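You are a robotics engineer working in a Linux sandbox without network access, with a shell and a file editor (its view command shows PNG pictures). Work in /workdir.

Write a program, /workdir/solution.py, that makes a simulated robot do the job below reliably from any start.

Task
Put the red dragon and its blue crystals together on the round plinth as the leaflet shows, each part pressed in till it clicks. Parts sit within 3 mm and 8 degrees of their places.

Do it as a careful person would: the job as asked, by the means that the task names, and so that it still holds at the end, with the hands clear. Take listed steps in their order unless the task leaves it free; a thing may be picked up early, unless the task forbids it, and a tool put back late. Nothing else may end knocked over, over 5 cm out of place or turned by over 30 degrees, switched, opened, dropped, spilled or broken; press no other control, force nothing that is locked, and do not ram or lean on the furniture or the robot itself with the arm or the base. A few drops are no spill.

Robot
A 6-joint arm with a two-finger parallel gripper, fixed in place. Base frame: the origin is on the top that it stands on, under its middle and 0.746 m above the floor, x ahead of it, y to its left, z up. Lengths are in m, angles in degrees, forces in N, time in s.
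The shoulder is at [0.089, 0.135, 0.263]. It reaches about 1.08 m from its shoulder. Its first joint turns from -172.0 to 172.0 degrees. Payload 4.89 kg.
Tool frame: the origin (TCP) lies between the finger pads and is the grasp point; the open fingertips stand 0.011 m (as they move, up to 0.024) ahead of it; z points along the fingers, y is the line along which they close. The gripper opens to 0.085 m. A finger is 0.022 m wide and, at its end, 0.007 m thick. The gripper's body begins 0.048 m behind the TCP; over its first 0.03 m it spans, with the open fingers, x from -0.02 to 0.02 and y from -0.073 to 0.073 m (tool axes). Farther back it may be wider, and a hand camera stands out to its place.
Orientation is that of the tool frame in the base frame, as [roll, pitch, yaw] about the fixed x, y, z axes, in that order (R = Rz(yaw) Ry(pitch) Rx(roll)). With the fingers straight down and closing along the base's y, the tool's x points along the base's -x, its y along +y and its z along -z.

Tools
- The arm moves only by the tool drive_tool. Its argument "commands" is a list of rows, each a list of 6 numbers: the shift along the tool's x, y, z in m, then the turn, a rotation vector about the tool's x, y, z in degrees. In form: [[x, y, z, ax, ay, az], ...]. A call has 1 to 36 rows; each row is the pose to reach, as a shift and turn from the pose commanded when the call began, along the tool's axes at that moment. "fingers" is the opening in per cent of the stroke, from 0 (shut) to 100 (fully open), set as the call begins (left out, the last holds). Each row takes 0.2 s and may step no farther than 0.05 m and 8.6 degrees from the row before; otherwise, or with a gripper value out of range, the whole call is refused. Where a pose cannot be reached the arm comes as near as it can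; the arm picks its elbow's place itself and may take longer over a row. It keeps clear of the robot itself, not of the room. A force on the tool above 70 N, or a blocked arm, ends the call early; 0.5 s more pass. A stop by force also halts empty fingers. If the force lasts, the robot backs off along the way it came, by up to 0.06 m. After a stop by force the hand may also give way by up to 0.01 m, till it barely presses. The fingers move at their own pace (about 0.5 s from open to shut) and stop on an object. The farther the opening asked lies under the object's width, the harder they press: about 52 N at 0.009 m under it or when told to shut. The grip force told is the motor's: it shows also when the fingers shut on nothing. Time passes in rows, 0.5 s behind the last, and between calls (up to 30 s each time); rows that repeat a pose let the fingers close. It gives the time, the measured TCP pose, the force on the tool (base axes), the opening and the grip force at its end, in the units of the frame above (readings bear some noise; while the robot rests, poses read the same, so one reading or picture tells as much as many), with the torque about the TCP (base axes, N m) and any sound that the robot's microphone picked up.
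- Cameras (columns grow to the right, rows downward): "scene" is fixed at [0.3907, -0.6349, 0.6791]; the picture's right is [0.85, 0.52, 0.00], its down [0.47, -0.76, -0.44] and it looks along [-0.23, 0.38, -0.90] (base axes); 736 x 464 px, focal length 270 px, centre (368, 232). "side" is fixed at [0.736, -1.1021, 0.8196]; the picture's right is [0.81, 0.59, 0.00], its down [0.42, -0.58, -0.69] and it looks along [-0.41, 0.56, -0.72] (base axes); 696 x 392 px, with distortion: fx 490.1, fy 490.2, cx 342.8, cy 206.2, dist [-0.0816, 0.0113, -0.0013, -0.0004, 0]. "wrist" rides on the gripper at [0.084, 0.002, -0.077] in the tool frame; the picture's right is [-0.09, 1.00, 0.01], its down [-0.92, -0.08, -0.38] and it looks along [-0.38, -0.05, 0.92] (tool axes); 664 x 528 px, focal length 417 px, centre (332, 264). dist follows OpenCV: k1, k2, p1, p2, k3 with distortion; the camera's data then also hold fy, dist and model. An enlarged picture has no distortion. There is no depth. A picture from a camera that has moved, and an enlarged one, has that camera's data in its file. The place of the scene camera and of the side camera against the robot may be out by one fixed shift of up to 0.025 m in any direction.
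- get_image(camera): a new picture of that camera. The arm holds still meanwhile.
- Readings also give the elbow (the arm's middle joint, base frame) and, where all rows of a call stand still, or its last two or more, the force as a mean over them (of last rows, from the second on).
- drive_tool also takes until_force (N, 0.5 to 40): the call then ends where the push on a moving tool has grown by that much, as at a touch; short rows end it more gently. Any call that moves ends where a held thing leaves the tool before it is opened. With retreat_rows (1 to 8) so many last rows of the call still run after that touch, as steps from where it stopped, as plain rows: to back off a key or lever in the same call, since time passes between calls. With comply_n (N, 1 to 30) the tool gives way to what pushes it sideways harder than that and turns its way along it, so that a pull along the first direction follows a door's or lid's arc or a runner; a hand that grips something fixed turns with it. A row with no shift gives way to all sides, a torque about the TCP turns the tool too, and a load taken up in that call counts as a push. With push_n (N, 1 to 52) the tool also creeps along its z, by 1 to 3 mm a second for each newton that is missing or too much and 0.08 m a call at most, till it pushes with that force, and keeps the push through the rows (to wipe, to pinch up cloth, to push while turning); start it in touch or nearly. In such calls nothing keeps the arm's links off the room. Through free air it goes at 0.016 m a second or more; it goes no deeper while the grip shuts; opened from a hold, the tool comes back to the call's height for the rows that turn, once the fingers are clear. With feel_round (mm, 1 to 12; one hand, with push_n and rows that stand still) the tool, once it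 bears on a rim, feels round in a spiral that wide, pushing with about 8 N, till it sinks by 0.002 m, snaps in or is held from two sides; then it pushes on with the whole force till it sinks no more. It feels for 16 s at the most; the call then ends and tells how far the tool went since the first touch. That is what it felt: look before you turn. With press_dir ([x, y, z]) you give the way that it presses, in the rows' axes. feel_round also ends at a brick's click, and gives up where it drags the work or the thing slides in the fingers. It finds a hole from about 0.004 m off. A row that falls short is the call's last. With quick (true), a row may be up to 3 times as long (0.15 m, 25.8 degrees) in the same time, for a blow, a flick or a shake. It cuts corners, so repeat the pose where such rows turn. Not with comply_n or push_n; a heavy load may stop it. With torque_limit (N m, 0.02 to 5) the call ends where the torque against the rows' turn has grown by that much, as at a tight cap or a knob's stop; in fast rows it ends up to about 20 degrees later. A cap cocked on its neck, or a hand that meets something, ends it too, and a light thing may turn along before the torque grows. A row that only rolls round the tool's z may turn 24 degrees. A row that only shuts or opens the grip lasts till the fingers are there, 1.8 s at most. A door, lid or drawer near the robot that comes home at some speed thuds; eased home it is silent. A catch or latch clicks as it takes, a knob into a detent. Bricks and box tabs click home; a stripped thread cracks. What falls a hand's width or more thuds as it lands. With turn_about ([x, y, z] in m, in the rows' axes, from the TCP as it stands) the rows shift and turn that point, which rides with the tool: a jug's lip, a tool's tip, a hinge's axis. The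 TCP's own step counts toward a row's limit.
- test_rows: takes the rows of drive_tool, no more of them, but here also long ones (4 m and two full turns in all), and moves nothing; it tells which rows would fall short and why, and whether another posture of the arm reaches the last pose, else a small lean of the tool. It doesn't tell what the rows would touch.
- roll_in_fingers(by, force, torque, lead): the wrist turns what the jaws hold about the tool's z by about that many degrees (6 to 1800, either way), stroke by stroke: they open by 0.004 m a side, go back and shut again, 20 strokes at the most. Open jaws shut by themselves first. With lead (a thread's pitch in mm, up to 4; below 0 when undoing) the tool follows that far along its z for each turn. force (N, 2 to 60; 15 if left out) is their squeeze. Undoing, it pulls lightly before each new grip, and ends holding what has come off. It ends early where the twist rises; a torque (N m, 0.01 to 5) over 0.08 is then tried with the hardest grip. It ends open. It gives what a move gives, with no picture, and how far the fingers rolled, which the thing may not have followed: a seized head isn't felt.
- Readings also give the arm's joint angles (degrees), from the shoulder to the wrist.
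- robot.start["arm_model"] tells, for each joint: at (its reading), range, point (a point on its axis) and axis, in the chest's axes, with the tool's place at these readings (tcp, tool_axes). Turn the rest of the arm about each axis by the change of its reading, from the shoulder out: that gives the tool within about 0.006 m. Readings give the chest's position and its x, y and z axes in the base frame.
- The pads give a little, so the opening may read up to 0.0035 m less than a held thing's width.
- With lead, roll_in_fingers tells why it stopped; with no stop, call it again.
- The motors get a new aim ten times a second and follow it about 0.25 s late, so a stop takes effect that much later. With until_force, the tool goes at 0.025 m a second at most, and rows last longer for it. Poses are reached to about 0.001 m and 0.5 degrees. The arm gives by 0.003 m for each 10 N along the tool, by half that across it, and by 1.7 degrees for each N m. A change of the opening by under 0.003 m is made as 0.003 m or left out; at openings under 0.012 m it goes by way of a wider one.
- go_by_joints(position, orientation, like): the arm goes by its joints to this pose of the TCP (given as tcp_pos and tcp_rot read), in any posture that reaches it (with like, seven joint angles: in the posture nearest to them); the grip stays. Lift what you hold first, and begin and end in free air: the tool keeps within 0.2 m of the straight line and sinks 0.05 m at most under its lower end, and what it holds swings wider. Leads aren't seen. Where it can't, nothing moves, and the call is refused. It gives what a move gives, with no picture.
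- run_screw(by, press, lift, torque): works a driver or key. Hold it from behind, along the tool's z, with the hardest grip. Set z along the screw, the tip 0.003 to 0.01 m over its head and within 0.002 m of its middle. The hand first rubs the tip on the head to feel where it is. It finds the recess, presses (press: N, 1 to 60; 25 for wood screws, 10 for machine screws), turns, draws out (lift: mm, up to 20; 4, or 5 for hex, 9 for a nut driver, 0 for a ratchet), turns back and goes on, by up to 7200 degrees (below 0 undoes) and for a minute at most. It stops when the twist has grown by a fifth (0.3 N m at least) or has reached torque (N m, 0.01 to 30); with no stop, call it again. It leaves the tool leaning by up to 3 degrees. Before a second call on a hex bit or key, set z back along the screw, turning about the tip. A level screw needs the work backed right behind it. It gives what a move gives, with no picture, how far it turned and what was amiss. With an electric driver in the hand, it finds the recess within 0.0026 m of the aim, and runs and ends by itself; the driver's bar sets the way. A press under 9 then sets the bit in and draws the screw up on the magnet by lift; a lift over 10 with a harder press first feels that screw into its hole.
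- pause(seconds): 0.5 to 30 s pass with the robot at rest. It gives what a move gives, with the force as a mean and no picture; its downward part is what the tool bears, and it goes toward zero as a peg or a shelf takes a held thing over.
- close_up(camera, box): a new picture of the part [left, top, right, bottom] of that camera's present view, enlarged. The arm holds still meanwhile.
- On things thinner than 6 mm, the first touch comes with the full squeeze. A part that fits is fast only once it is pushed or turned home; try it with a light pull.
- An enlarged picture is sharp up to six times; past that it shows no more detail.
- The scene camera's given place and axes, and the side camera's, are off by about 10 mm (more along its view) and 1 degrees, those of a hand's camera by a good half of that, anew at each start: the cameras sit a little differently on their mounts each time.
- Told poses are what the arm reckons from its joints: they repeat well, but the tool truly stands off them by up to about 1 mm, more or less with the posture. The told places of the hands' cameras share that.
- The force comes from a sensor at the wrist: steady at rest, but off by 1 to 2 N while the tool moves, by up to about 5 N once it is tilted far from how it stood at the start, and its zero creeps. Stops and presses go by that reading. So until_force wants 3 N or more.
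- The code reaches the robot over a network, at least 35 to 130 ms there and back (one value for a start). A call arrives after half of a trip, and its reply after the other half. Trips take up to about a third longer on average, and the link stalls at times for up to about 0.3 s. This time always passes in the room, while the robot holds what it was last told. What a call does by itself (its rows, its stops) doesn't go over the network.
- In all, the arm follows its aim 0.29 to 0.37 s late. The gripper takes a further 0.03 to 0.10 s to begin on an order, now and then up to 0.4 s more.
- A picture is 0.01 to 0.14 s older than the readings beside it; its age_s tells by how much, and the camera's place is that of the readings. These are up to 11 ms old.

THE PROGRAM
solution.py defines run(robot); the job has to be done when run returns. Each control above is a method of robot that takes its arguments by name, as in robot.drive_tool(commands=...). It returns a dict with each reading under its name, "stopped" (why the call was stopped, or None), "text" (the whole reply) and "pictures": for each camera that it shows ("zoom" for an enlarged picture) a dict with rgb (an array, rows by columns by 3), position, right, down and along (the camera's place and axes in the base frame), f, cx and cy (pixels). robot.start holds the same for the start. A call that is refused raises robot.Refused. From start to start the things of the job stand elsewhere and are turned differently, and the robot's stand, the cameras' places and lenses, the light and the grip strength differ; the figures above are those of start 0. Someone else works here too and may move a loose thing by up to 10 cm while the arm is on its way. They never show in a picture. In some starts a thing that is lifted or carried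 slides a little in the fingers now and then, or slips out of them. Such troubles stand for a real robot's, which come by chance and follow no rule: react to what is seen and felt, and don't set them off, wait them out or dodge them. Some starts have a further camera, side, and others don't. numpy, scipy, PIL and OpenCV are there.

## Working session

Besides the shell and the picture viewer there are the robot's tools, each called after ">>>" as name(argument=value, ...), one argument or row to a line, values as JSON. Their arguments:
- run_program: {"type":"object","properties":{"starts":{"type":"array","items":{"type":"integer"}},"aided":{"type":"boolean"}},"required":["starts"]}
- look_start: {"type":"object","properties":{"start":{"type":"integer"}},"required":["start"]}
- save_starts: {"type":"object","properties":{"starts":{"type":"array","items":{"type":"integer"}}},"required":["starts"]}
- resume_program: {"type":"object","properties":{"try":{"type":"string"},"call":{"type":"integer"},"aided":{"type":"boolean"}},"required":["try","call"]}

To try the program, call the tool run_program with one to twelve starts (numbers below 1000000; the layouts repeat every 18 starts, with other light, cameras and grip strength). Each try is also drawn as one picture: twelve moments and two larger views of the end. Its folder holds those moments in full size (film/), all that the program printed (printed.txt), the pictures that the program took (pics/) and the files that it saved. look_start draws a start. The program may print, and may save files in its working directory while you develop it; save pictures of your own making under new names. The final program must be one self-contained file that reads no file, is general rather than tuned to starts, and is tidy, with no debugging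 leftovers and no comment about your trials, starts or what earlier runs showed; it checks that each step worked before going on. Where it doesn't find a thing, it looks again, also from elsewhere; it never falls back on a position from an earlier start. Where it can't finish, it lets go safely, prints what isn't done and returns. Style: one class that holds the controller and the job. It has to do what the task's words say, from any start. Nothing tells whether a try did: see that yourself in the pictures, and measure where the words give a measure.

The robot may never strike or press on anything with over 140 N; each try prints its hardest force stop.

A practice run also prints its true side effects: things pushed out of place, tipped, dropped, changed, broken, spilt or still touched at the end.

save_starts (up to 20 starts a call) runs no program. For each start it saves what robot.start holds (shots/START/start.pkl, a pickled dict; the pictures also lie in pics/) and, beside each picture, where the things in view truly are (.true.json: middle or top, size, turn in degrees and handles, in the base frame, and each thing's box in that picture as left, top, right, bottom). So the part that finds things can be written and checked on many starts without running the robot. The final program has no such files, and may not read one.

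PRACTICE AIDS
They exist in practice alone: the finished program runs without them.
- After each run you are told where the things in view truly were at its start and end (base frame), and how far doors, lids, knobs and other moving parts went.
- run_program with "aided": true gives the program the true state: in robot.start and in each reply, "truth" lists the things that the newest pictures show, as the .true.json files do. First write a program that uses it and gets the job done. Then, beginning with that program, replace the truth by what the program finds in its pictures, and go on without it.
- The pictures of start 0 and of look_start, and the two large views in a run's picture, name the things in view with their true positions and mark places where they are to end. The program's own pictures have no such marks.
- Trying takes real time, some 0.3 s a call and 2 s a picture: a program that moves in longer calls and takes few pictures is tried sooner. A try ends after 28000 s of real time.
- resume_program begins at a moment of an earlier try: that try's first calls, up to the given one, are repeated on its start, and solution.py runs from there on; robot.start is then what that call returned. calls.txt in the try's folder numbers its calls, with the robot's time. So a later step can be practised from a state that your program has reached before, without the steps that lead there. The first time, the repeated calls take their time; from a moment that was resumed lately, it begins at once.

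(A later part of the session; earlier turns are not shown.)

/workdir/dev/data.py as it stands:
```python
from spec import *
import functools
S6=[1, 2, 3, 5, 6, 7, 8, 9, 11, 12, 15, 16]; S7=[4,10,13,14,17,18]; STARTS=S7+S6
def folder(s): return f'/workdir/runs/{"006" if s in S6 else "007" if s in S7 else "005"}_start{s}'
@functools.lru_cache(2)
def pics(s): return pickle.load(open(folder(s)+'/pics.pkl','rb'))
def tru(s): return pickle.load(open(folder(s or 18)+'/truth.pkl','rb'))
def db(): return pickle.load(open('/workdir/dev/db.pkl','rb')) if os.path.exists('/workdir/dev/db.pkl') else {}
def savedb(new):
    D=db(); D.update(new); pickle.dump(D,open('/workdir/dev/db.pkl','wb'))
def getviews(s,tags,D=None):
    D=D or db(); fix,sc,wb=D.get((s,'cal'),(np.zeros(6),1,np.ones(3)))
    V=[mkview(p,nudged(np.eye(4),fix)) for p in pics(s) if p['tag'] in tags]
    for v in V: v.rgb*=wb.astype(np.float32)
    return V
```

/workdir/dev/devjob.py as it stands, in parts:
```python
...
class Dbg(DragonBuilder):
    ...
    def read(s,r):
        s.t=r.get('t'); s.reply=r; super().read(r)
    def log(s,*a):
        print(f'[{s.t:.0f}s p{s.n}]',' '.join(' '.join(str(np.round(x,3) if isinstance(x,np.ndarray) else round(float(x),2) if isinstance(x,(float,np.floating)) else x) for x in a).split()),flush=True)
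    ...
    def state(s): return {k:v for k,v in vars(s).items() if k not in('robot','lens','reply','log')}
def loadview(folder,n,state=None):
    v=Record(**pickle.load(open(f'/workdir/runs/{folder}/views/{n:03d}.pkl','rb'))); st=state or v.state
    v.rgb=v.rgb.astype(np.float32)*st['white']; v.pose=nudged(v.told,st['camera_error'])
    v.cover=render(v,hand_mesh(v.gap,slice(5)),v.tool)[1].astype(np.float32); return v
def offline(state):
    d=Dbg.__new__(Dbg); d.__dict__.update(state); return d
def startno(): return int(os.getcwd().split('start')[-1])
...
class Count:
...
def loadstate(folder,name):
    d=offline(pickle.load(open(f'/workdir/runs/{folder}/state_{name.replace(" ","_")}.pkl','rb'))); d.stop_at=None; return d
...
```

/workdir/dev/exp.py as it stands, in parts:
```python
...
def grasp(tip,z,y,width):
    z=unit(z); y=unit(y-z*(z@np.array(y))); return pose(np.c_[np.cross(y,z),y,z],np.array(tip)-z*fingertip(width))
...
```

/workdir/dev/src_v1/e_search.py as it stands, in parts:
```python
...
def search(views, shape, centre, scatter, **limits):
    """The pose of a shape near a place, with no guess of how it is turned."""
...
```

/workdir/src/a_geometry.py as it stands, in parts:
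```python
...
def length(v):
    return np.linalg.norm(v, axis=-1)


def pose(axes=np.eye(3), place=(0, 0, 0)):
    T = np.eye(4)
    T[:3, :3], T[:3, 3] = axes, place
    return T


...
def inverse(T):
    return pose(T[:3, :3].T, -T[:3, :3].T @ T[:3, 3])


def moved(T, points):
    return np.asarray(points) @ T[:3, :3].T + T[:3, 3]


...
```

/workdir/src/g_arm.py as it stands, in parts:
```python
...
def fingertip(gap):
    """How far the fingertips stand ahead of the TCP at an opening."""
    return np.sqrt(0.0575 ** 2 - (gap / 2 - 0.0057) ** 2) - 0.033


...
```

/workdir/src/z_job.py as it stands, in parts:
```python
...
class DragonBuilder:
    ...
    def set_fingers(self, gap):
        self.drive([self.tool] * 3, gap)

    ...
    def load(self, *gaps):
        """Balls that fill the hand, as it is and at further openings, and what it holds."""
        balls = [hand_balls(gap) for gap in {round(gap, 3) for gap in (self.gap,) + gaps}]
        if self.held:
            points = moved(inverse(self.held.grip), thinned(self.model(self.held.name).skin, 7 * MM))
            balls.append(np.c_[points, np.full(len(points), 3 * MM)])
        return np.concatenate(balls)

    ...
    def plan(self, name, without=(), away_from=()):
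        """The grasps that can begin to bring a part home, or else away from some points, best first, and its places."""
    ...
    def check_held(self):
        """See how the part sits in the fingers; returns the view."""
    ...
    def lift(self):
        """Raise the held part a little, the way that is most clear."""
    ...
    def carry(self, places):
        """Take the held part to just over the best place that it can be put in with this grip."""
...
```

>>> resume_program(
  try="021_start8",
  call=219,
  aided=true,
)

```text
start 8: the program ran to its end; ended at 340 s after 13 calls; force stops 0; side effects: the hand isn't clear of drake body; picture: runs/022_start8/film.png
truly, at the start (base frame, m): dragon plinth middle [0.05, -0.568, 0.006], turned 0.0 degrees; crystal cluster middle [0.087, -0.407, 0.002], turned -106.0 degrees; dragon body middle [0.312, -0.941, 0.018], turned 151.0 degrees; dragon tail middle [0.291, -0.608, 0.014], turned 30.0 degrees; dragon wing middle [0.086, -0.786, 0.063], turned 92.0 degrees; dragon wing middle [0.068, -0.298, 0.063], turned 92.0 degrees; dragon neck middle [0.28, -0.269, 0.002], turned -105.0 degrees; dragon head middle [0.014, -0.404, 0.002], turned 56.0 degrees; leaflet middle [-0.19, -0.567, 0.129], turned 97.0 degrees
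truly, at the end (base frame, m): dragon plinth middle [0.05, -0.568, 0.006], turned 0.0 degrees; crystal cluster middle [0.088, -0.62, 0.038], turned 180.0 degrees; dragon body middle [0.313, -0.941, 0.018], turned 153.0 degrees; dragon tail middle [0.291, -0.608, 0.014], turned 30.0 degrees; dragon wing middle [0.086, -0.786, 0.063], turned 92.0 degrees; dragon wing middle [0.068, -0.298, 0.063], turned 92.0 degrees; dragon neck middle [0.28, -0.269, 0.002], turned -105.0 degrees; dragon head middle [0.014, -0.404, 0.002], turned 56.0 degrees
width 0.016268836693795495 gap 0.024
gap 0.014 0.0
[316s p1] in hand 0.24 [-11.7 1.1 3.9] [ -1.2 -14.8 3.7] sd [0.4 0.3 0.4 0.3 0.6 0.5] gap 14.0
  gap 0.014 0.0
[321s p2] in hand 0.26 [-29. 5.3 2.2] [5. 8.3 3.5] sd [0.3 0.3 0.5 0.3 0.3 0.3] gap 14.0
  gap 0.014 0.2
[326s p3] in hand 0.29 [-33.3 1.9 3.2] [ 1.5 10.5 -0.5] sd [0.3 0.3 0.4 0.2 0.4 0.3] gap 14.0
  gap 0.014 0.3
[330s p4] in hand 0.27 [-27.8 10.7 0.1] [ 9.7 4.5 -1.6] sd [0.3 0.3 0.5 0.3 0.3 0.3] gap 14.0
  gap 0.014 0.1
[334s p5] in hand 0.27 [-30.3 7.7 0.2] [ 6.2 9.8 -1.2] sd [0.3 0.3 0.6 0.3 0.3 0.3] gap 14.0
  gap 0.014 0.2
the body slipped out of the fingers
```

```bash
cd /workdir && cat dev/t15.py; python dev/t15.py 021_start8 1 60 61; grep -n '"body"' -A22 src/b_shapes.py | cut -c1-200 | head -40
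```

```text
from devjob import *
# usage: folder scale n n ...   (n negative: no overlay)
f=sys.argv[1]; ims=[]
for n in map(int,sys.argv[3:]):
    v=loadview(f,abs(n)); d=offline(v.state)
    things={k:T for k,T in d.poses.items() if k!='stand'}
    if d.held: things[d.held.name]=v.tool@inverse(d.held.grip)
    if n>0 and things: ims.append(overlay(v,[(joined([d.model(k).mesh for k in things],list(things.values())),np.eye(4))]))
    else: ims.append(v.rgb.clip(0,255).astype(np.uint8))
mont(ims,min(len(ims),3 if len(ims)!=4 else 2),'/workdir/v/a.png',float(sys.argv[2]))
42:    "body": [
43-        ("block", GREY, ONE, [[0, 0, 0, 27.6, 42.4], [0, 0, 1.6, 29.2, 44], [0, 0, 9.5, 29.2, 44]]),
44-        ("tube", RED, ONE, [[0, -48.1, 50.3, 5.8, 6.6], [0, -38, 49.7, 15.9, 15.2], [0, -20, 48.1, 20.4, 20.6],
45-                            [0, 2, 45.5, 18, 18], [0, 24, 43, 17.1, 17.2], [0, 40, 41.1, 12.1, 12.9],
46-                            [0, 49.2, 40, 6.2, 6.1]]),
47-        ("stack", RED, ONE, [[0, -31.3, 50, 15.1], [0, -31.4, 75.6, 11.9]]),
48-        ("stack", RED, BOTH, [[6.4, -2.4, 46, 11], [14.7, -2.1, 58, 9.5], [14.7, -2.1, 71.4, 8.4]]),
49-        ("stack", RED, ONE, [[0, 36.6, 43, 11.6], [0, 35.5, 60.9, 10.4]]),
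50-        ("block", HOLE, ONE, [[0, -31.4, 75.1, 3.9, 3.9], [0, -31.4, 75.62, 3.9, 3.9]]),
51-        ("block", HOLE, BOTH, [[14.7, -2.1, 70.9, 3.9, 3.9], [14.7, -2.1, 71.42, 3.9, 3.9]]),
52-        ("block", HOLE, ONE, [[0, 35.5, 60.4, 3.9, 3.9], [0, 35.5, 60.92, 3.9, 3.9]]),
53-        ("tube", RED, BOTH, [[14.6, -23.1, 43.9, 9.4], [20.4, -17.9, 34.2, 7.4], [22.5, -20, 21.9, 5.7],
54-                             [19.9, -28.4, 11.7, 4.8]]),
55-        ("tube", RED, BOTH, [[13.6, 29.1, 37.8, 10.5], [19.8, 15.7, 32, 8.5], [21.9, 17.5, 21.4, 6.5],
56-                             [21.1, 28.7, 12.2, 4.2]]),
57-        ("ball", RED, BOTH, [[19.9, -31.3, 12.7, 6.2, 7.6, 3.8]]),
58-        ("ball", RED, BOTH, [[21, 25.6, 12.6, 6, 7.6, 3.6]]),
59-        ("cone", IVORY, ONE, [[0, 11.3, 59.1, 2.6], [0, 14.8, 67.7, 0.2]]),
60-        ("cone", IVORY, ONE, [[0, 18.1, 58, 3.1], [0, 22.2, 67.6, 0.2]]),
61-        ("ball", YELLOW, ONE, [[0, -43.9, 45.1, 10.3, 7.3, 4.7]]),
62-        ("ball", YELLOW, ONE, [[0, -39.3, 38.6, 9, 5.6, 4]]),
63-        ("ball", YELLOW, ONE, [[0, -28.5, 32.8, 10.3, 7, 4.4]]),
64-        ("ball", YELLOW, ONE, [[0, -5.3, 30.1, 10, 6.6, 3.7]]),
--
126:SEATS = {"crystal": (37.7, -51.3, 20.7), "body": (0, 8.4, 20.7), "tail": (0, 43.9, 81.6),
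127-         "right wing": (-14.65, 6.3, 92.1), "left wing": (14.65, 6.3, 92.1), "neck": (0, -23, 96.3),
128-         "head": (0, -31.4, 142.5)}
```

View /workdir/v/a.png

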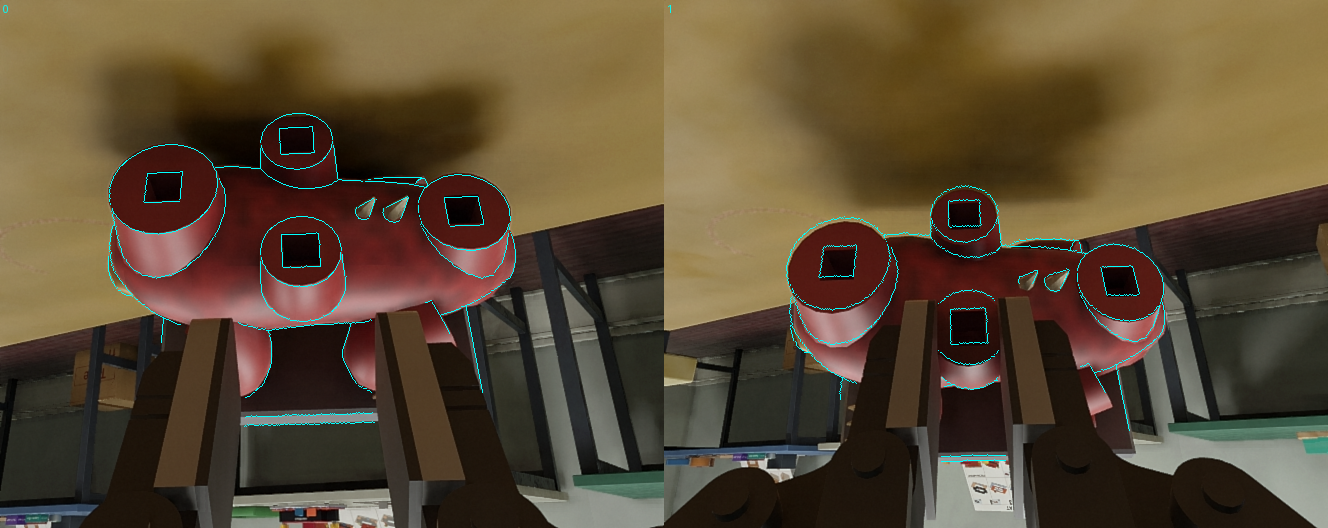

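```bash
cd /workdir && cat dev/t19.py; cat > dev/t20.py <<'EOF'
from devjob import *
import re
rows=[]
for f in sorted(sum((glob.glob(f'/workdir/runs/{p}*/log.txt') for p in sys.argv[1:]),[])):
    folder=f.split('/')[-2]; L=open(f).read().split('\n')
    for i,l in enumerate(L):
        if ' gripped ' not in l: continue
        p=int(re.search(r' p(\d+)\]',l).group(1))
        try: st=pickle.load(open(f'/workdir/runs/{folder}/views/{p+1:03d}.pkl','rb'))['state']
        except Exception: continue
        h=st['held']
        if not h: print(folder,l); continue
        sc=st['scale']; hold=int(re.search(r'grasp (\d+)',[x for x in L[:i] if '] grasp ' in x][-1]).group(1))
        if hold>=len(HOLDS[h.name]): continue
        m=moved(inverse(h.grasp.pose),np.multiply(HOLDS[h.name][hold][0],sc*MM)); dep=(fingertip(h.grasp.width)-m[2])/MM
        nxt=[]
        for x in L[i+1:]:
            if 'locate' in x or 'try' in x: break
            nxt.append(x)
        ih=[re.search(r'in hand (\S+) \[(.*?)\] \[(.*?)\].*gap (\S+)',x).groups() for x in nxt if 'in hand' in x]
        ih=' '.join(f"{length(np.array(a[1].split(),float)):.1f}/{length(np.array(a[2].split(),float)):.0f}/{a[3]}" for a in ih)
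        g=float(l.split('gripped')[1].split()[0])
        rows.append(f"{h.name:10s} h{hold:2d} {folder[:3]}_{folder[9:]} d{dep:4.1f} a{abs(m[0])/MM:3.0f} z{h.grasp.pose[:3,2].round(1)} gap/sc {g/sc:4.1f} w {h.grasp.width/MM/sc:4.1f} | {ih} {'SLIP' if any('slipped' in x for x in nxt) else ''}")
print('\n'.join(sorted(rows)))
EOF
python dev/t20.py 018 021 | grep -v wing
```

```text
from devjob import *
ims=[]
for a in sys.argv[2:]:
    f,n=a.split(':'); v=loadview(f.replace('_','_start'),int(n)); ims.append(v.rgb.clip(0,255).astype(np.uint8))
    h=v.state['held']
    if h:
        G=grasps_of(h.name,v.state['scale']); m=np.array(HOLDS[h.name][G.hold[h.grasp.number]][0])*v.state['scale']*MM
        p=moved(inverse(h.grip),m); print(a,h.name,'aside',round(p[0]/MM,1),'depth',round((fingertip(v.gap)-p[2])/MM,1),v.tool[:3,3])
mont(ims,min(len(ims),3 if len(ims)!=4 else 2),'/workdir/v/a.png',float(sys.argv[1]))Traceback (most recent call last):
  File "/workdir/dev/t20.py", line 13, in <module>
    sc=st['scale']; hold=int(re.search(r'grasp (\d+)',[x for x in L[:i] if '] grasp ' in x][-1]).group(1))
                             ^^^^^^^^^^^^^^^^^^^^^^^^^^^^^^^^^^^^^^^^^^^^^^^^^^^^^^^^^^^^^^^^^^^^^^^^^
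AttributeError: 'NoneType' object has no attribute 'group'
```

```bash
cd /workdir && python dev/t20.py 021
```

```text
021_start1 [405s p65] gripped 18.7 18.52 [0.3 0.9 2.2]
021_start3 [315s p59] gripped 19.6 19.18 [ 0. -0.1 2.2]
021_start4 [417s p68] gripped 19.2 18.94 [-2.6 0.4 2.9]
021_start7 [311s p55] gripped 38.6 42.08 [ 0. -0.4 -0.1]
021_start7 [446s p75] gripped 18.7 18.55 [-0.3 0.6 1.6]
body       h 0 021_1 d13.0 a  0 z[ 0.  -0.3 -1. ] gap/sc 43.1 w 46.5 | 0.8/0/38.9 1.0/0/38.9 
body       h 0 021_2 d13.0 a  0 z[ 0.  0. -1.] gap/sc 42.6 w 46.5 | 0.5/0/39.6 0.7/0/39.6 
body       h 0 021_3 d13.0 a  0 z[ 0.  0. -1.] gap/sc 42.9 w 46.5 | 0.6/0/39.2 0.2/0/39.2 
body       h 0 021_4 d13.0 a  0 z[ 0.   0.5 -0.9] gap/sc 43.0 w 46.5 | 0.5/0/39.7 1.0/0/39.7 
body       h 1 021_1 d 4.5 a  0 z[-0.9  0.  -0.5] gap/sc 13.7 w 16.0 | 2.5/2/12.4 0.6/1/12.4 
body       h 1 021_2 d 4.5 a  0 z[-0.7  0.  -0.7] gap/sc 14.0 w 16.0 | 3.8/2/13.0 0.5/0/13.0 
body       h 1 021_3 d 4.5 a  0 z[-0.7  0.  -0.7] gap/sc 14.1 w 16.0 | 2.6/1/12.9 0.6/0/12.9 
body       h 1 021_4 d 4.5 a  0 z[-0.9  0.  -0.5] gap/sc 13.9 w 16.0 | 2.5/1/12.8 0.4/0/12.8 
body       h 1 021_7 d 4.5 a  0 z[-0.7  0.  -0.7] gap/sc 13.8 w 16.0 | 1.2/1/12.5 0.1/0/12.5 
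body       h 1 021_8 d 4.5 a  0 z[-0.9  0.  -0.5] gap/sc 13.8 w 16.0 | 1.4/1/14.0 SLIP
body       h 2 021_3 d13.0 a  0 z[-0.9 -0.5  0. ] gap/sc 71.3 w 71.4 | 1.1/0/65.1 4.7/3/65.1 
body       h 2 021_7 d13.0 a  0 z[-1.   0.3  0. ] gap/sc 71.2 w 71.4 | 0.7/0/64.4 0.2/0/64.4 
crystal    h 1 021_1 d 2.0 a  8 z[ 0.  -1.  -0.3] gap/sc 21.3 w 21.0 | 0.5/1/19.2 1.2/1/19.2 
crystal    h 1 021_4 d 5.0 a  6 z[ 0.  0. -1.] gap/sc 21.1 w 21.0 | 0.5/0/19.5 2.1/1/19.5 
crystal    h 1 021_8 d 4.5 a  0 z[ 0.  -0.9 -0.5] gap/sc 20.8 w 21.0 | 1.4/1/21.2 0.2/0/21.2 
crystal    h 1 021_8 d 5.0 a  6 z[ 0.  0. -1.] gap/sc 21.2 w 21.0 | 0.4/0/21.6 0.5/0/21.6 
crystal    h 2 021_8 d 4.5 a  0 z[ 1. -0. -0.] gap/sc 20.8 w 21.0 | 0.3/0/21.2 0.2/0/21.2 
crystal    h 3 021_2 d 2.0 a  8 z[-1.   0.  -0.3] gap/sc 21.7 w 21.0 | 0.7/1/20.2 0.1/0/20.2 
crystal    h 3 021_4 d 3.0 a  4 z[ 0.5  0.  -0.9] gap/sc 21.1 w 21.0 | 0.5/1/19.5 0.4/1/19.5 
crystal    h 3 021_7 d 2.0 a  8 z[-1.   0.  -0.3] gap/sc 21.1 w 21.0 | 0.8/1/19.1 0.6/0/19.1 
crystal    h 8 021_2 d 3.0 a  4 z[-1.   0.2 -0.3] gap/sc 10.9 w 10.5 | 5.5/15/10.1 0.7/1/10.1 
crystal    h 8 021_3 d 2.0 a  8 z[ 0.9 -0.2 -0.5] gap/sc 11.5 w 10.5 | 1.2/1/10.5 0.4/0/10.1 
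head       h 0 021_1 d 8.0 a  0 z[ 0.  -0.3 -1. ] gap/sc 24.7 w 25.0 | 0.4/0/22.3 0.5/1/22.3 
head       h 0 021_2 d 8.0 a  0 z[ 0.  0. -1.] gap/sc 24.4 w 25.0 | 0.6/1/22.7 0.4/1/22.7 
head       h 0 021_4 d 8.0 a  0 z[ 0.  0. -1.] gap/sc 24.2 w 25.0 | 0.1/2/22.4 0.4/0/22.4 
head       h 0 021_7 d 8.0 a  0 z[ 0.  0. -1.] gap/sc 24.5 w 25.0 | 0.8/2/22.2 1.0/2/21.8 
head       h15 021_4 d 8.0 a  0 z[-0.5 -0.2 -0.8] gap/sc  6.9 w  5.2 | 5.1/8/6.4 0.4/1/6.4 
head       h16 021_2 d 8.0 a  0 z[-0.6 -0.3 -0.7] gap/sc  6.2 w  5.2 | 3.2/8/5.8 0.7/0/6.1 
head       h16 021_7 d 5.0 a  6 z[-0.8 -0.1 -0.6] gap/sc  6.5 w  5.2 | 2.6/7/5.9 0.7/0/5.9 
head       h17 021_1 d 4.5 a  0 z[-0.8 -0.3 -0.5] gap/sc  6.6 w  5.2 | 3.3/18/6.0 0.6/1/6.0 
head       h18 021_1 d 5.0 a  6 z[-0.8 -0.5 -0.4] gap/sc  7.2 w  5.2 | 14.5/51/4.0 0.8/1/4.0 
left wing  h 0 021_1 d 8.0 a  0 z[ 0.3  0.  -1. ] gap/sc 13.3 w 12.3 | 0.4/1/12.0 0.4/0/12.0 
left wing  h 0 021_2 d13.0 a  0 z[ 0.3  0.  -1. ] gap/sc 14.0 w 12.3 | 0.7/0/13.0 0.2/0/13.0 
left wing  h 0 021_4 d13.0 a  0 z[ 0.3  0.  -1. ] gap/sc 13.9 w 12.3 | 2.4/2/12.8 0.7/1/12.8 
left wing  h 0 021_4 d13.0 a  0 z[-0.3  0.  -1. ] gap/sc 13.9 w 12.3 | 0.4/0/12.8 0.5/0/12.8 
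left wing  h 0 021_7 d13.0 a  0 z[-0.  0. -1.] gap/sc 13.8 w 12.3 | 0.1/1/12.5 0.4/0/12.5 
neck       h 0 021_1 d13.0 a  0 z[ 0.   0.3 -1. ] gap/sc 20.4 w 19.5 | 0.2/0/18.4 0.7/1/18.4 
neck       h 0 021_2 d13.0 a  0 z[ 0.  0. -1.] gap/sc 20.6 w 19.5 | 0.4/0/19.1 0.1/0/19.1 
neck       h 0 021_4 d 5.0 a  6 z[ 0.   0.9 -0.5] gap/sc 19.4 w 19.5 | 0.6/2/17.9 0.9/1/17.9 
neck       h 0 021_7 d13.0 a  0 z[ 0.  0. -1.] gap/sc 20.2 w 19.5 | 0.3/1/18.3 0.5/0/18.3 
neck       h 1 021_2 d 2.0 a  8 z[-0.9  0.  -0.5] gap/sc 16.3 w 19.5 | 2.6/2/15.1 0.9/0/15.1 
neck       h 1 021_4 d 2.0 a  8 z[-0.9  0.  -0.5] gap/sc 17.0 w 19.5 | 1.8/3/15.7 SLIP
neck       h 2 021_4 d 5.0 a  6 z[-0.   0.7  0.7] gap/sc 21.1 w 21.3 | 0.5/1/19.5 4.2/10/19.8 
neck       h 3 021_1 d 2.0 a  0 z[-1.   0.1 -0.2] gap/sc 22.0 w 20.3 | 1.2/5/19.9 0.6/1/19.9 
neck       h 3 021_7 d 2.0 a  0 z[-1.   0.1 -0.2] gap/sc 22.4 w 20.3 | 0.7/1/20.3 8.7/28/14.8 11.0/31/14.4 0.6/0/14.4 
right wing h 0 021_1 d13.0 a  0 z[-0.  0. -1.] gap/sc 13.7 w 12.3 | 0.3/1/12.4 0.2/0/12.4 
right wing h 0 021_2 d13.0 a  0 z[-0.  0. -1.] gap/sc 14.0 w 12.3 | 0.8/1/13.0 0.9/1/12.2 
right wing h 0 021_4 d13.0 a  0 z[-0.5  0.  -0.9] gap/sc 13.5 w 12.3 | 2.0/2/12.5 0.8/0/12.5 
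right wing h 0 021_7 d13.0 a  0 z[-0.3  0.  -1. ] gap/sc 13.4 w 12.3 | 0.4/1/12.1 0.7/1/12.1 
tail       h 0 021_2 d 8.0 a  0 z[ 0.  0. -1.] gap/sc 20.6 w 20.5 | 0.2/1/19.1 0.6/1/19.1 
tail       h 4 021_1 d 3.0 a  4 z[-1.   0.2  0. ] gap/sc 19.9 w 20.5 | 1.1/12/18.0 0.2/1/18.0 
tail       h25 021_7 d 8.0 a  0 z[ 0.6 -0.1 -0.8] gap/sc 15.9 w 14.6 | 1.6/4/14.4 2.0/5/14.0 
tail       h41 021_7 d 4.5 a  0 z[ 0.2 -0.8 -0.5] gap/sc 13.4 w 10.4 | 2.7/6/12.1 SLIP
tail       h46 021_3 d 5.0 a  6 z[-0.6  0.6 -0.5] gap/sc  9.6 w  8.0 | 0.6/2/8.8 SLIP
tail       h47 021_2 d 5.0 a  6 z[-0.8  0.5 -0.4] gap/sc 10.4 w  8.0 | 1.0/2/9.7 0.9/1/9.7 SLIP
tail       h49 021_3 d 4.5 a  0 z[-0.8  0.3  0.5] gap/sc 11.9 w  8.0 | 0.9/2/10.9 SLIP
tail       h52 021_1 d 8.0 a  0 z[-0.6 -0.1 -0.8] gap/sc  9.9 w  8.0 | 0.5/1/8.9 0.6/0/8.9 
tail       h53 021_2 d 8.0 a  0 z[-0.6 -0.2 -0.8] gap/sc  8.9 w  8.0 | 3.2/8/8.3 0.7/1/8.3 
tail       h53 021_4 d 8.0 a  0 z[-0.6 -0.2 -0.8] gap/sc  9.0 w  8.0 | 24.7/24/8.3 1.4/3/8.0 
```

```bash
cd /workdir && cat > solution.py <<'EOF'
import sys; sys.path.insert(0,'/workdir/dev')
from devjob import *
CASES={8:('021_start8',61),4:('021_start4',91),7:('021_start7',62),3:('021_start3',86),2:('021_start2',65)}
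def run(robot):
    folder,n=CASES[startno()]
    st=loadview(folder,n).state
    d=offline(st); d.lens=loadstate(folder,'crystal').lens; d.robot=Count(robot); held=d.held; d.held=None; d.read(robot.start); d.n=0
    w=held.grasp.width
    d.set_fingers(0); print('gap',d.gap,d.reply['gripper_force'])
    d.set_fingers(d.gap-0.002); print('gap',d.gap,d.reply['gripper_force'])
    d.held=held
    try:
        d.lift()
        for g in (None,0):
            if g is not None: d.set_fingers(g)
            for k in range(4):
                d.check_held(); r=robot.pause(seconds=4); d.read(r); print('  gap',r['finger_gap'],r['gripper_force'])
    except Setback as e: print(e)
EOF
```

```text
(no output)
```

>>> resume_program(
  try="021_start8",
  call=219,
  aided=true,
)

```text
start 8: the program ran to its end; ended at 358 s after 20 calls; force stops 0; side effects: drake body is still touched; picture: runs/023_start8/film.png
truly, at the start (base frame, m): dragon plinth middle [0.05, -0.568, 0.006], turned 0.0 degrees; crystal cluster middle [0.087, -0.407, 0.002], turned -106.0 degrees; dragon body middle [0.312, -0.941, 0.018], turned 151.0 degrees; dragon tail middle [0.291, -0.608, 0.014], turned 30.0 degrees; dragon wing middle [0.086, -0.786, 0.063], turned 92.0 degrees; dragon wing middle [0.068, -0.298, 0.063], turned 92.0 degrees; dragon neck middle [0.28, -0.269, 0.002], turned -105.0 degrees; dragon head middle [0.014, -0.404, 0.002], turned 56.0 degrees; leaflet middle [-0.19, -0.567, 0.129], turned 97.0 degrees
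truly, at the end (base frame, m): dragon plinth middle [0.05, -0.568, 0.006], turned 0.0 degrees; crystal cluster middle [0.088, -0.62, 0.038], turned 180.0 degrees; dragon body middle [0.314, -0.941, 0.042], turned 156.0 degrees; dragon tail middle [0.291, -0.608, 0.014], turned 30.0 degrees; dragon wing middle [0.086, -0.786, 0.063], turned 92.0 degrees; dragon wing middle [0.068, -0.298, 0.063], turned 92.0 degrees; dragon neck middle [0.28, -0.269, 0.002], turned -105.0 degrees; dragon head middle [0.014, -0.404, 0.002], turned 56.0 degrees
gap 0.014 45.0
gap 0.014 18.1
[318s p1] in hand 0.85 [-0. 1. -0.8] [ 1. 0. -0.2] sd [0.3 0.3 0.3 0.3 0.2 0.2] gap 14.0
  gap 0.014 18.1
[323s p2] in hand 0.83 [-0.3 0.1 0.1] [ 0. 0. -0.1] sd [0.3 0.3 0.3 0.3 0.2 0.2] gap 14.0
  gap 0.014 18.2
[328s p3] in hand 0.84 [-0.1 0. -0. ] [ 0. 0.1 -0. ] sd [0.3 0.3 0.3 0.3 0.2 0.2] gap 14.0
  gap 0.014 18.3
[333s p4] in hand 0.83 [-0. 0. 0.] [ 0. 0. -0.1] sd [0.3 0.3 0.3 0.3 0.2 0.2] gap 14.0
  gap 0.014 18.4
[339s p5] in hand 0.84 [ 0.1 -0.2 -0.1] [-0.1 -0. -0. ] sd [0.3 0.3 0.3 0.3 0.2 0.2] gap 14.0
  gap 0.014 45.1
[344s p6] in hand 0.84 [ 0. 0. -0.1] [-0. -0. 0.] sd [0.3 0.3 0.3 0.2 0.2 0.2] gap 14.0
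  gap 0.014 44.5
[348s p7] in hand 0.85 [-0. -0.1 0.1] [-0. 0. -0.] sd [0.3 0.3 0.3 0.2 0.2 0.2] gap 14.0
  gap 0.014 45.1
[353s p8] in hand 0.83 [ 0. 0.1 -0.1] [ 0.1 -0. -0. ] sd [0.3 0.3 0.3 0.3 0.2 0.2] gap 14.0
  gap 0.014 44.8
```

>>> resume_program(
  try="021_start7",
  call=240,
  aided=true,
)

```text
start 7: the program ran to its end; ended at 399 s after 20 calls; force stops 0; side effects: drake tail is still touched; picture: runs/024_start7/film.png
truly, at the start (base frame, m): dragon plinth middle [0.437, -0.423, 0.005], turned -61.0 degrees; crystal cluster middle [0.516, -0.704, 0.001], turned 57.0 degrees; dragon body middle [0.35, -0.136, 0.015], turned -176.0 degrees; dragon tail middle [0.157, -0.35, 0.001], turned -26.0 degrees; dragon wing middle [0.284, -0.207, 0.055], turned -50.0 degrees; dragon wing middle [0.587, -0.573, 0.055], turned -50.0 degrees; dragon neck middle [0.646, -0.549, 0.001], turned 68.0 degrees; dragon head middle [0.554, -0.802, 0.001], turned -132.0 degrees; leaflet middle [0.652, -0.286, 0.116], turned -60.0 degrees
truly, at the end (base frame, m): dragon plinth middle [0.437, -0.422, 0.005], turned -61.0 degrees; crystal cluster middle [0.412, -0.474, 0.033], turned -151.0 degrees; dragon body middle [0.444, -0.418, 0.045], turned -61.0 degrees; dragon tail middle [0.152, -0.353, 0.025], turned -20.0 degrees; dragon wing middle [0.284, -0.207, 0.055], turned -50.0 degrees; dragon wing middle [0.587, -0.573, 0.055], turned -50.0 degrees; dragon neck middle [0.646, -0.549, 0.001], turned 68.0 degrees; dragon head middle [0.554, -0.802, 0.001], turned -132.0 degrees
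gap 0.0121 56.5
gap 0.0121 22.0
[358s p1] in hand 0.92 [-1.7 -0.1 1.1] [-1.2 5.9 0.6] sd [0.5 0.4 0.4 0.4 0.8 0.6] gap 12.1
  gap 0.0121 21.2
[363s p2] in hand 0.93 [-0. -0.3 -0.1] [0.3 0.8 0.4] sd [0.5 0.4 0.4 0.4 0.8 0.7] gap 12.1
  gap 0.0121 21.8
[368s p3] in hand 0.9 [-0. -0.1 -0.1] [0. 0.3 0.1] sd [0.5 0.4 0.4 0.4 0.8 0.7] gap 12.1
  gap 0.0121 21.7
[373s p4] in hand 0.92 [ 0.1 0. -0. ] [ 0. -0. 0.] sd [0.5 0.4 0.4 0.4 0.8 0.7] gap 12.1
  gap 0.0121 21.7
[379s p5] in hand 0.9 [ 0. -0.2 0.1] [-0.1 0.1 0.2] sd [0.5 0.4 0.4 0.4 0.8 0.7] gap 12.1
  gap 0.0121 56.3
[384s p6] in hand 0.91 [0. 0. 0.] [-0. -0.1 -0.1] sd [0.5 0.4 0.4 0.4 0.8 0.7] gap 12.1
  gap 0.0121 56.6
[389s p7] in hand 0.9 [0. 0. 0.1] [0. 0.1 0. ] sd [0.5 0.4 0.4 0.4 0.8 0.7] gap 12.1
  gap 0.0121 56.7
[394s p8] in hand 0.91 [-0. -0. -0.] [-0. -0.1 -0. ] sd [0.5 0.4 0.4 0.4 0.8 0.7] gap 12.1
  gap 0.0121 56.5
```

```bash
cd /workdir && cat > solution.py <<'EOF'
import sys; sys.path.insert(0,'/workdir/dev')
from devjob import *
CASES={8:('021_start8',61),4:('021_start4',91),7:('021_start7',62),3:('021_start3',86),2:('021_start2',65)}
def run(robot):
    folder,n=CASES[startno()]
    held=loadview(folder,n).state['held']
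    d=offline(loadview(folder,n-1).state); d.lens=loadstate(folder,'crystal').lens; d.robot=Count(robot); d.read(robot.start); d.n=0
    d.failures[held.name]=[]
    g,places=d.plan(held.name); del d.poses[held.name]
    d.set_fingers(0); print('gap',d.gap,d.reply['gripper_force'])
    d.set_fingers(d.gap-0.002); print('gap',d.gap,d.reply['gripper_force'])
    d.held=held
    try:
        d.lift(); d.check_held(); print(d.tool[:3,3]); d.carry(places); d.check_held()
    except Setback as e: print(e)
    print(d.tool[:3,3],d.gap,d.reply['gripper_force'])
EOF
```

```text
(no output)
```

>>> resume_program(
  try="021_start8",
  call=219,
  aided=true,
)

```text
start 8: the program ran to its end; ended at 327 s after 8 calls; force stops 0; side effects: drake body is still touched; picture: runs/025_start8/film.png
truly, at the start (base frame, m): dragon plinth middle [0.05, -0.568, 0.006], turned 0.0 degrees; crystal cluster middle [0.087, -0.407, 0.002], turned -106.0 degrees; dragon body middle [0.312, -0.941, 0.018], turned 151.0 degrees; dragon tail middle [0.291, -0.608, 0.014], turned 30.0 degrees; dragon wing middle [0.086, -0.786, 0.063], turned 92.0 degrees; dragon wing middle [0.068, -0.298, 0.063], turned 92.0 degrees; dragon neck middle [0.28, -0.269, 0.002], turned -105.0 degrees; dragon head middle [0.014, -0.404, 0.002], turned 56.0 degrees; leaflet middle [-0.19, -0.567, 0.129], turned 97.0 degrees
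truly, at the end (base frame, m): dragon plinth middle [0.05, -0.568, 0.006], turned 0.0 degrees; crystal cluster middle [0.088, -0.62, 0.038], turned 180.0 degrees; dragon body middle [0.211, -0.587, 0.042], turned -45.0 degrees; dragon tail middle [0.291, -0.608, 0.014], turned 30.0 degrees; dragon wing middle [0.086, -0.786, 0.063], turned 92.0 degrees; dragon wing middle [0.068, -0.298, 0.063], turned 92.0 degrees; dragon neck middle [0.28, -0.269, 0.002], turned -105.0 degrees; dragon head middle [0.014, -0.404, 0.002], turned 56.0 degrees; leaflet middle [-0.19, -0.567, 0.129], turned 97.0 degrees
[313s p0] plan body 7.72 ['table', 'plinth'] () 0
gap 0.014 45.0
gap 0.014 19.0
[319s p1] in hand 0.85 [ 0.2 1. -1.1] [ 1.1 0.2 -0.3] sd [0.3 0.3 0.3 0.3 0.2 0.2] gap 14.0
[ 0.2712 -0.9232  0.0708]
[327s p1] carried to table 5.65 up [0. 0. 1.] tilt 60.0
[327s p2] in hand 0.87 [-0.1 -0. 0. ] [-0.1 0.1 -0.2] sd [0.3 0.3 0.3 0.2 0.2 0.2] gap 14.0
[ 0.2338 -0.613   0.0843] 0.014 18.9
```

>>> resume_program(
  try="021_start7",
  call=240,
  aided=true,
)

```text
start 7: the program ran to its end; ended at 372 s after 8 calls; force stops 0; side effects: drake tail is still touched; picture: runs/026_start7/film.png
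truly, at the start (base frame, m): dragon plinth middle [0.437, -0.423, 0.005], turned -61.0 degrees; crystal cluster middle [0.516, -0.704, 0.001], turned 57.0 degrees; dragon body middle [0.35, -0.136, 0.015], turned -176.0 degrees; dragon tail middle [0.157, -0.35, 0.001], turned -26.0 degrees; dragon wing middle [0.284, -0.207, 0.055], turned -50.0 degrees; dragon wing middle [0.587, -0.573, 0.055], turned -50.0 degrees; dragon neck middle [0.646, -0.549, 0.001], turned 68.0 degrees; dragon head middle [0.554, -0.802, 0.001], turned -132.0 degrees; leaflet middle [0.652, -0.286, 0.116], turned -60.0 degrees
truly, at the end (base frame, m): dragon plinth middle [0.437, -0.422, 0.005], turned -61.0 degrees; crystal cluster middle [0.412, -0.474, 0.033], turned -151.0 degrees; dragon body middle [0.444, -0.418, 0.045], turned -61.0 degrees; dragon tail middle [0.462, -0.594, 0.064], turned 128.0 degrees; dragon wing middle [0.284, -0.207, 0.055], turned -50.0 degrees; dragon wing middle [0.587, -0.573, 0.055], turned -50.0 degrees; dragon neck middle [0.646, -0.549, 0.001], turned 68.0 degrees; dragon head middle [0.554, -0.802, 0.001], turned -132.0 degrees; leaflet middle [0.652, -0.286, 0.116], turned -60.0 degrees
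[353s p0] plan tail 10.98 ['left rack', 'plinth'] () 0
gap 0.0121 56.5
gap 0.0121 22.2
[364s p1] in hand 0.91 [-1.2 -0. 0.5] [-0.3 6.8 1.8] sd [0.5 0.4 0.4 0.4 0.8 0.6] gap 12.1
[ 0.1486 -0.3814  0.0534]
[371s p1] carried to left rack 7.31 up [0. 0. 1.] tilt 58.0
[371s p2] in hand 0.91 [ 0. 0.2 -0.2] [0.4 0.8 0.7] sd [0.5 0.4 0.4 0.4 0.8 0.7] gap 12.1
[ 0.4365 -0.6249  0.0697] 0.0121 21.2
```

```bash
cd /workdir && sed -i 's/d.set_fingers(d.gap-0.002)/d.set_fingers(0)/' solution.py
```

```text
(no output)
```

>>> resume_program(
  try="021_start8",
  call=219,
  aided=true,
)

```text
start 8: the program ran to its end; ended at 327 s after 8 calls; force stops 0; side effects: drake body is still touched; picture: runs/027_start8/film.png
truly, at the start (base frame, m): dragon plinth middle [0.05, -0.568, 0.006], turned 0.0 degrees; crystal cluster middle [0.087, -0.407, 0.002], turned -106.0 degrees; dragon body middle [0.312, -0.941, 0.018], turned 151.0 degrees; dragon tail middle [0.291, -0.608, 0.014], turned 30.0 degrees; dragon wing middle [0.086, -0.786, 0.063], turned 92.0 degrees; dragon wing middle [0.068, -0.298, 0.063], turned 92.0 degrees; dragon neck middle [0.28, -0.269, 0.002], turned -105.0 degrees; dragon head middle [0.014, -0.404, 0.002], turned 56.0 degrees; leaflet middle [-0.19, -0.567, 0.129], turned 97.0 degrees
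truly, at the end (base frame, m): dragon plinth middle [0.05, -0.568, 0.006], turned 0.0 degrees; crystal cluster middle [0.088, -0.62, 0.038], turned 180.0 degrees; dragon body middle [0.21, -0.587, 0.042], turned -45.0 degrees; dragon tail middle [0.291, -0.608, 0.014], turned 30.0 degrees; dragon wing middle [0.086, -0.786, 0.063], turned 92.0 degrees; dragon wing middle [0.068, -0.298, 0.063], turned 92.0 degrees; dragon neck middle [0.28, -0.269, 0.002], turned -105.0 degrees; dragon head middle [0.014, -0.404, 0.002], turned 56.0 degrees; leaflet middle [-0.19, -0.567, 0.129], turned 97.0 degrees
[313s p0] plan body 7.72 ['table', 'plinth'] () 0
gap 0.014 45.0
gap 0.014 44.4
[319s p1] in hand 0.84 [-0. 0.8 -0.7] [ 0.8 0.2 -0.1] sd [0.3 0.3 0.3 0.3 0.2 0.2] gap 14.0
[ 0.2712 -0.9234  0.0712]
[327s p1] carried to table 5.65 up [0. 0. 1.] tilt 60.0
[327s p2] in hand 0.85 [ 0. -0. -0.1] [-0.1 0.1 -0. ] sd [0.3 0.3 0.3 0.2 0.2 0.2] gap 14.0
[ 0.2325 -0.6133  0.0834] 0.014 45.1
```

>>> resume_program(
  try="021_start7",
  call=240,
  aided=true,
)

```text
start 7: the program ran to its end; ended at 371 s after 8 calls; force stops 0; side effects: drake tail is still touched; picture: runs/028_start7/film.png
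truly, at the start (base frame, m): dragon plinth middle [0.437, -0.423, 0.005], turned -61.0 degrees; crystal cluster middle [0.516, -0.704, 0.001], turned 57.0 degrees; dragon body middle [0.35, -0.136, 0.015], turned -176.0 degrees; dragon tail middle [0.157, -0.35, 0.001], turned -26.0 degrees; dragon wing middle [0.284, -0.207, 0.055], turned -50.0 degrees; dragon wing middle [0.587, -0.573, 0.055], turned -50.0 degrees; dragon neck middle [0.646, -0.549, 0.001], turned 68.0 degrees; dragon head middle [0.554, -0.802, 0.001], turned -132.0 degrees; leaflet middle [0.652, -0.286, 0.116], turned -60.0 degrees
truly, at the end (base frame, m): dragon plinth middle [0.437, -0.422, 0.005], turned -61.0 degrees; crystal cluster middle [0.412, -0.474, 0.033], turned -151.0 degrees; dragon body middle [0.444, -0.418, 0.045], turned -61.0 degrees; dragon tail middle [0.462, -0.594, 0.064], turned 127.0 degrees; dragon wing middle [0.284, -0.207, 0.055], turned -50.0 degrees; dragon wing middle [0.587, -0.573, 0.055], turned -50.0 degrees; dragon neck middle [0.646, -0.549, 0.001], turned 68.0 degrees; dragon head middle [0.554, -0.802, 0.001], turned -132.0 degrees; leaflet middle [0.652, -0.286, 0.116], turned -60.0 degrees
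[353s p0] plan tail 10.98 ['left rack', 'plinth'] () 0
gap 0.0121 56.5
gap 0.0121 57.1
[363s p1] in hand 0.92 [-2.3 0.1 1.2] [-1.3 6. 0.2] sd [0.5 0.4 0.4 0.4 0.8 0.6] gap 12.1
[ 0.1488 -0.3813  0.0533]
[371s p1] carried to left rack 7.26 up [0. 0. 1.] tilt 56.0
[371s p2] in hand 0.9 [0. 0.3 0.1] [0.1 0. 0.2] sd [0.5 0.4 0.4 0.4 0.8 0.7] gap 12.1
[ 0.4367 -0.6245  0.07  ] 0.0121 56.6
```

```bash
cd /workdir && for s in 1 2 3 4 7 8; do grep -v "press" runs/021_start$s/log.txt | awk -v s=$s '/plan /{p=$4" "$5} /\] grasp/{g=$4} /carried/{c=$5" "$6" tilt "$NF; f=""} /in hand/{split($0,a,"sd"); sd=a[2]} /aim/{aim=$4" "$5" "$6" "$7" "$8} /feel from/{f="FEEL "$NF} /lowered/{if(c!~/table/){$1="";$2="";print s,p,"h"g,c,substr(sd,1,14),"aim",aim,f,$0}}'; done | cut -c1-170
```

```text
1 crystal 7.56 h1 plinth 2.85 tilt 75.0  [0.3 0.5 0.7  aim 0.82 [-0.3 0.5 -0.2] 0.07    lowered [ 0.1 -0.1 0.8]
1 body 0.3 h0 plinth 0.09 tilt 15.0  [0.3 0.3 0.2  aim 0.85 [-0.2 -0.2 0.1] 0.1 FEEL 5.03   lowered [0.5 0.7 1.7]
1 tail 8.56 h52 plinth 4.55 tilt 34.0  [0.5 0.5 0.3  aim 0.69 [ 0.1 -0.1 0.2] FEEL 8.96   lowered [7.9 1.6 2.2]
1 right wing h0 plinth 0.07 tilt 1.0  [0.6 0.4 0.7  aim 0.7 [-0.1 0.2 -0.1] 0.13    lowered [-0.1 -0. 1.1]
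1 left wing h0 plinth 0.08 tilt 14.0  [0.4 0.3 0.5  aim 0.63 [-0.3 0. -0. ] FEEL 8.43   lowered [4.6 0.7 1.2]
1 neck 13.1 h3 left rack tilt 76.0  [0.4 0.3 0.5  aim 0.94 [-0.3 0.5 -0.3] -0.05 FEEL 9.34   lowered [0.7 0. 1.1]
1 neck 0.45 h0 plinth 0.09 tilt 15.0  [0.3 0.4 0.5  aim 0.5 [-0.5 -0.4 0. ] FEEL 9.5   lowered [-6. -2.2 2.4]
1 head 19.17 h17 left rack tilt 53.0  [0.4 0.3 0.3  aim 0.74 [0.1 0.8 0.1] -0.0 FEEL 8.87   lowered [ 0.5 -0. 1.5]
1 head 9.03 h0 plinth 0.1 tilt 15.0  [0.3 0.4 0.5  aim 0.54 [ 0.2 0.3 -0.1] FEEL 7.91   lowered [ 2.8 -6. 3.1]
2 crystal 7.64 h3 plinth 3.59 tilt 76.0  [0.5 0.3 0.7  aim 0.84 [-0.8 -0.5 0.5] -0.02 FEEL 5.23   lowered [-0.6 -0.1 0.9]
2 body 0.28 h0 plinth 0.11 tilt 0.0  [0.3 0.3 0.2  aim 0.89 [0.4 0.1 0. ]    lowered [-0.1 -0. 1. ]
2 tail 10.11 h53 right rack tilt 37.0  [0.3 0.3 0.6  aim 0.92 [ 1.5 0.6 -0. FEEL 9.5   lowered [0.7 1.7 6.6]
2 tail 1.09 h0 plinth 0.53 tilt 1.0  [0.3 0.3 0.4  aim 0.77 [-0.3 0.2 -0.1] 0.08 FEEL 9.03   lowered [0.9 0.1 1.3]
2 right wing h0 plinth 0.12 tilt 1.0  [0.7 1.2 1. 0 aim 0.79 [-0.1 0.4 -0. ] FEEL 7.82   lowered [-0.5 -0.2 1.3]
2 left wing h0 plinth 0.12 tilt 14.0  [0.4 0.3 0.6  aim 0.75 [-0.1 -0.4 -0. ] FEEL 8.09   lowered [ 0.5 -0.2 1.3]
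2 neck 8.96 h1 left rack tilt 60.0  [0.4 0.3 0.6  aim 0.77 [-0.3 1.5 -0. ] FEEL 10.59   lowered [ 0.9 -1.1 2.4]
2 neck 0.44 h0 plinth 0.12 tilt 0.0  [0.3 0.4 0.4  aim 0.73 [-0.7 -0.3 0.2] 0.01 FEEL 8.17   lowered [-0.5 -0.6 1. ]
2 head 17.54 h16 right rack tilt 49.0  [0.4 0.3 0.4  aim 0.68 [0.9 1.1 0.4] -0.0 FEEL 10.32   lowered [ 1. -0.3 3.8]
2 head 8.39 h0 plinth 0.14 tilt 2.0  [0.3 0.6 0.7  aim 0.72 [ 0. 0.3 -0.2] FEEL 7.8   lowered [ 0. 0.8 -0.1]
3 crystal 17.78 h8 plinth 7.31 tilt 60.0  [0.5 0.3 1.2  aim 1.0 [ 0.4 -0. 0.    lowered [-0.3 0.3 0.5]
3 body 0.24 h0 plinth 0.08 tilt 1.0  [0.3 0.3 0.2  aim 0.81 [ 0.1 0.2 -0. FEEL 4.31   lowered [-0. -1.2 1.1]
4 left wing h0 right rack tilt 14.0  [0.8 1.2 1. 0 aim 0.94 [ 1.4 -1. -0.2] FEEL 7.55   lowered [ 0.5 -1. -0.2]
4 crystal 3.27 h1 plinth 1.0 tilt 1.0  [0.3 0.5 0.5  aim 0.78 [ 0.1 0.3 -0.    lowered [-0.1 0.3 0.9]
4 body 1.18 h0 plinth 0.71 tilt 30.0  [0.3 0.3 0.3  aim 0.95 [-0. 0.3 -0.2] -0.04    lowered [-0.1 -0.5 1.2]
4 tail 10.55 h53 plinth 7.01 tilt 44.0  [0.4 0.3 0.5  aim 0.73 [ 0.3 0.2 -0.1]    lowered [-0.2 -0.4 1.7]
4 right wing h0 plinth 0.52 tilt 28.0  [0.9 1.2 0.9  aim 0.77 [-0.2 0.5 0. ] FEEL 8.18   lowered [-1.8 0.3 -1.4]
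4 left wing h0 plinth 0.57 tilt 15.0  [0.6 1.2 1.1  aim 0.65 [ 0.2 0.1 -0.1]    lowered [ 0. -0.5 0.9]
4 neck 4.03 h0 plinth 1.13 tilt 60.0  [0.4 0.4 0.6  aim 0.71 [ 0.1 0. -0.1] FEEL 8.85   lowered [ 3. -3. 3.3]
4 head 18.82 h15 left rack tilt 41.0  [0.4 0.3 0.4  aim 0.79 [ 1.3 0.5 -0.1] FEEL 9.8   lowered [-0.8 -0.1 1.1]
4 head 9.73 h0 plinth 1.28 tilt 2.0  [0.3 0.4 0.4  aim 0.68 [0.4 0.5 0.1] -0.18 FEEL 7.49   lowered [ 0.3 -0.4 -0.4]
7 crystal 7.62 h3 plinth 2.97 tilt 75.0  [0.5 0.3 0.7  aim 0.93 [ 0.2 0.2 -0.    lowered [-0.4 0.5 1. ]
7 body 6.23 h1 plinth 3.75 tilt 46.0  [0.3 0.3 0.3  aim 0.94 [-0. 0.2 -0.1] -0.03    lowered [0.2 0.2 1.4]
7 tail 6.09 h25 plinth 4.77 tilt 42.0  [0.3 0.3 0.4  aim 0.65 [-0.1 0.1 -0. ] FEEL 7.97   lowered [0.2 0.6 1. ]
7 right wing h0 plinth 0.09 tilt 15.0  [0.4 0.3 0.4  aim 0.81 [-0.1 0.3 0. ]    lowered [0.6 0.2 2. ]
7 left wing h0 plinth 0.08 tilt 1.0  [0.6 0.4 0.6  aim 0.68 [ 0.4 -0. -0. FEEL 7.73   lowered [1.7 2.7 0.8]
7 neck 11.89 h3 left rack tilt 76.0  [1.3 0.4 0.9  aim 0.92 [ 0.2 0.2 -0.1] FEEL 14.51   lowered [-4.4 -9.1 8. ]
7 neck 11.89 h3 left rack tilt 60.0  [0.4 0.3 0.5  aim 0.92 [-0. 0. -0.3] 0.11    lowered [0.2 0.3 4.4]
7 neck 0.25 h0 plinth 0.09 tilt 1.0  [0.3 0.4 0.5  aim 0.77 [ 0.2 -0.3 -0.1] FEEL 8.64   lowered [ 0.3 -0.3 1.6]
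7 head 18.92 h16 left rack tilt 49.0  [0.5 0.6 0.8  aim 0.88 [-0.3 -0.8 -0.3] 0.04 FEEL 9.25   lowered [ 0.3 -0.4 1.5]
7 head 8.5 h0 plinth 0.09 tilt 2.0  [0.4 0.9 0.8  aim 0.65 [-0.4 -0.2 -0.5] -0.08 FEEL 8.58   lowered [-0.3 2.3 -0.4]
8 crystal 2.96 h1 plinth 0.74 tilt 0.0  [0.3 0.4 0.5  aim 0.65 [ 0.1 0.1 -0.1]    lowered [-0.2 -0.2 1.1]
```

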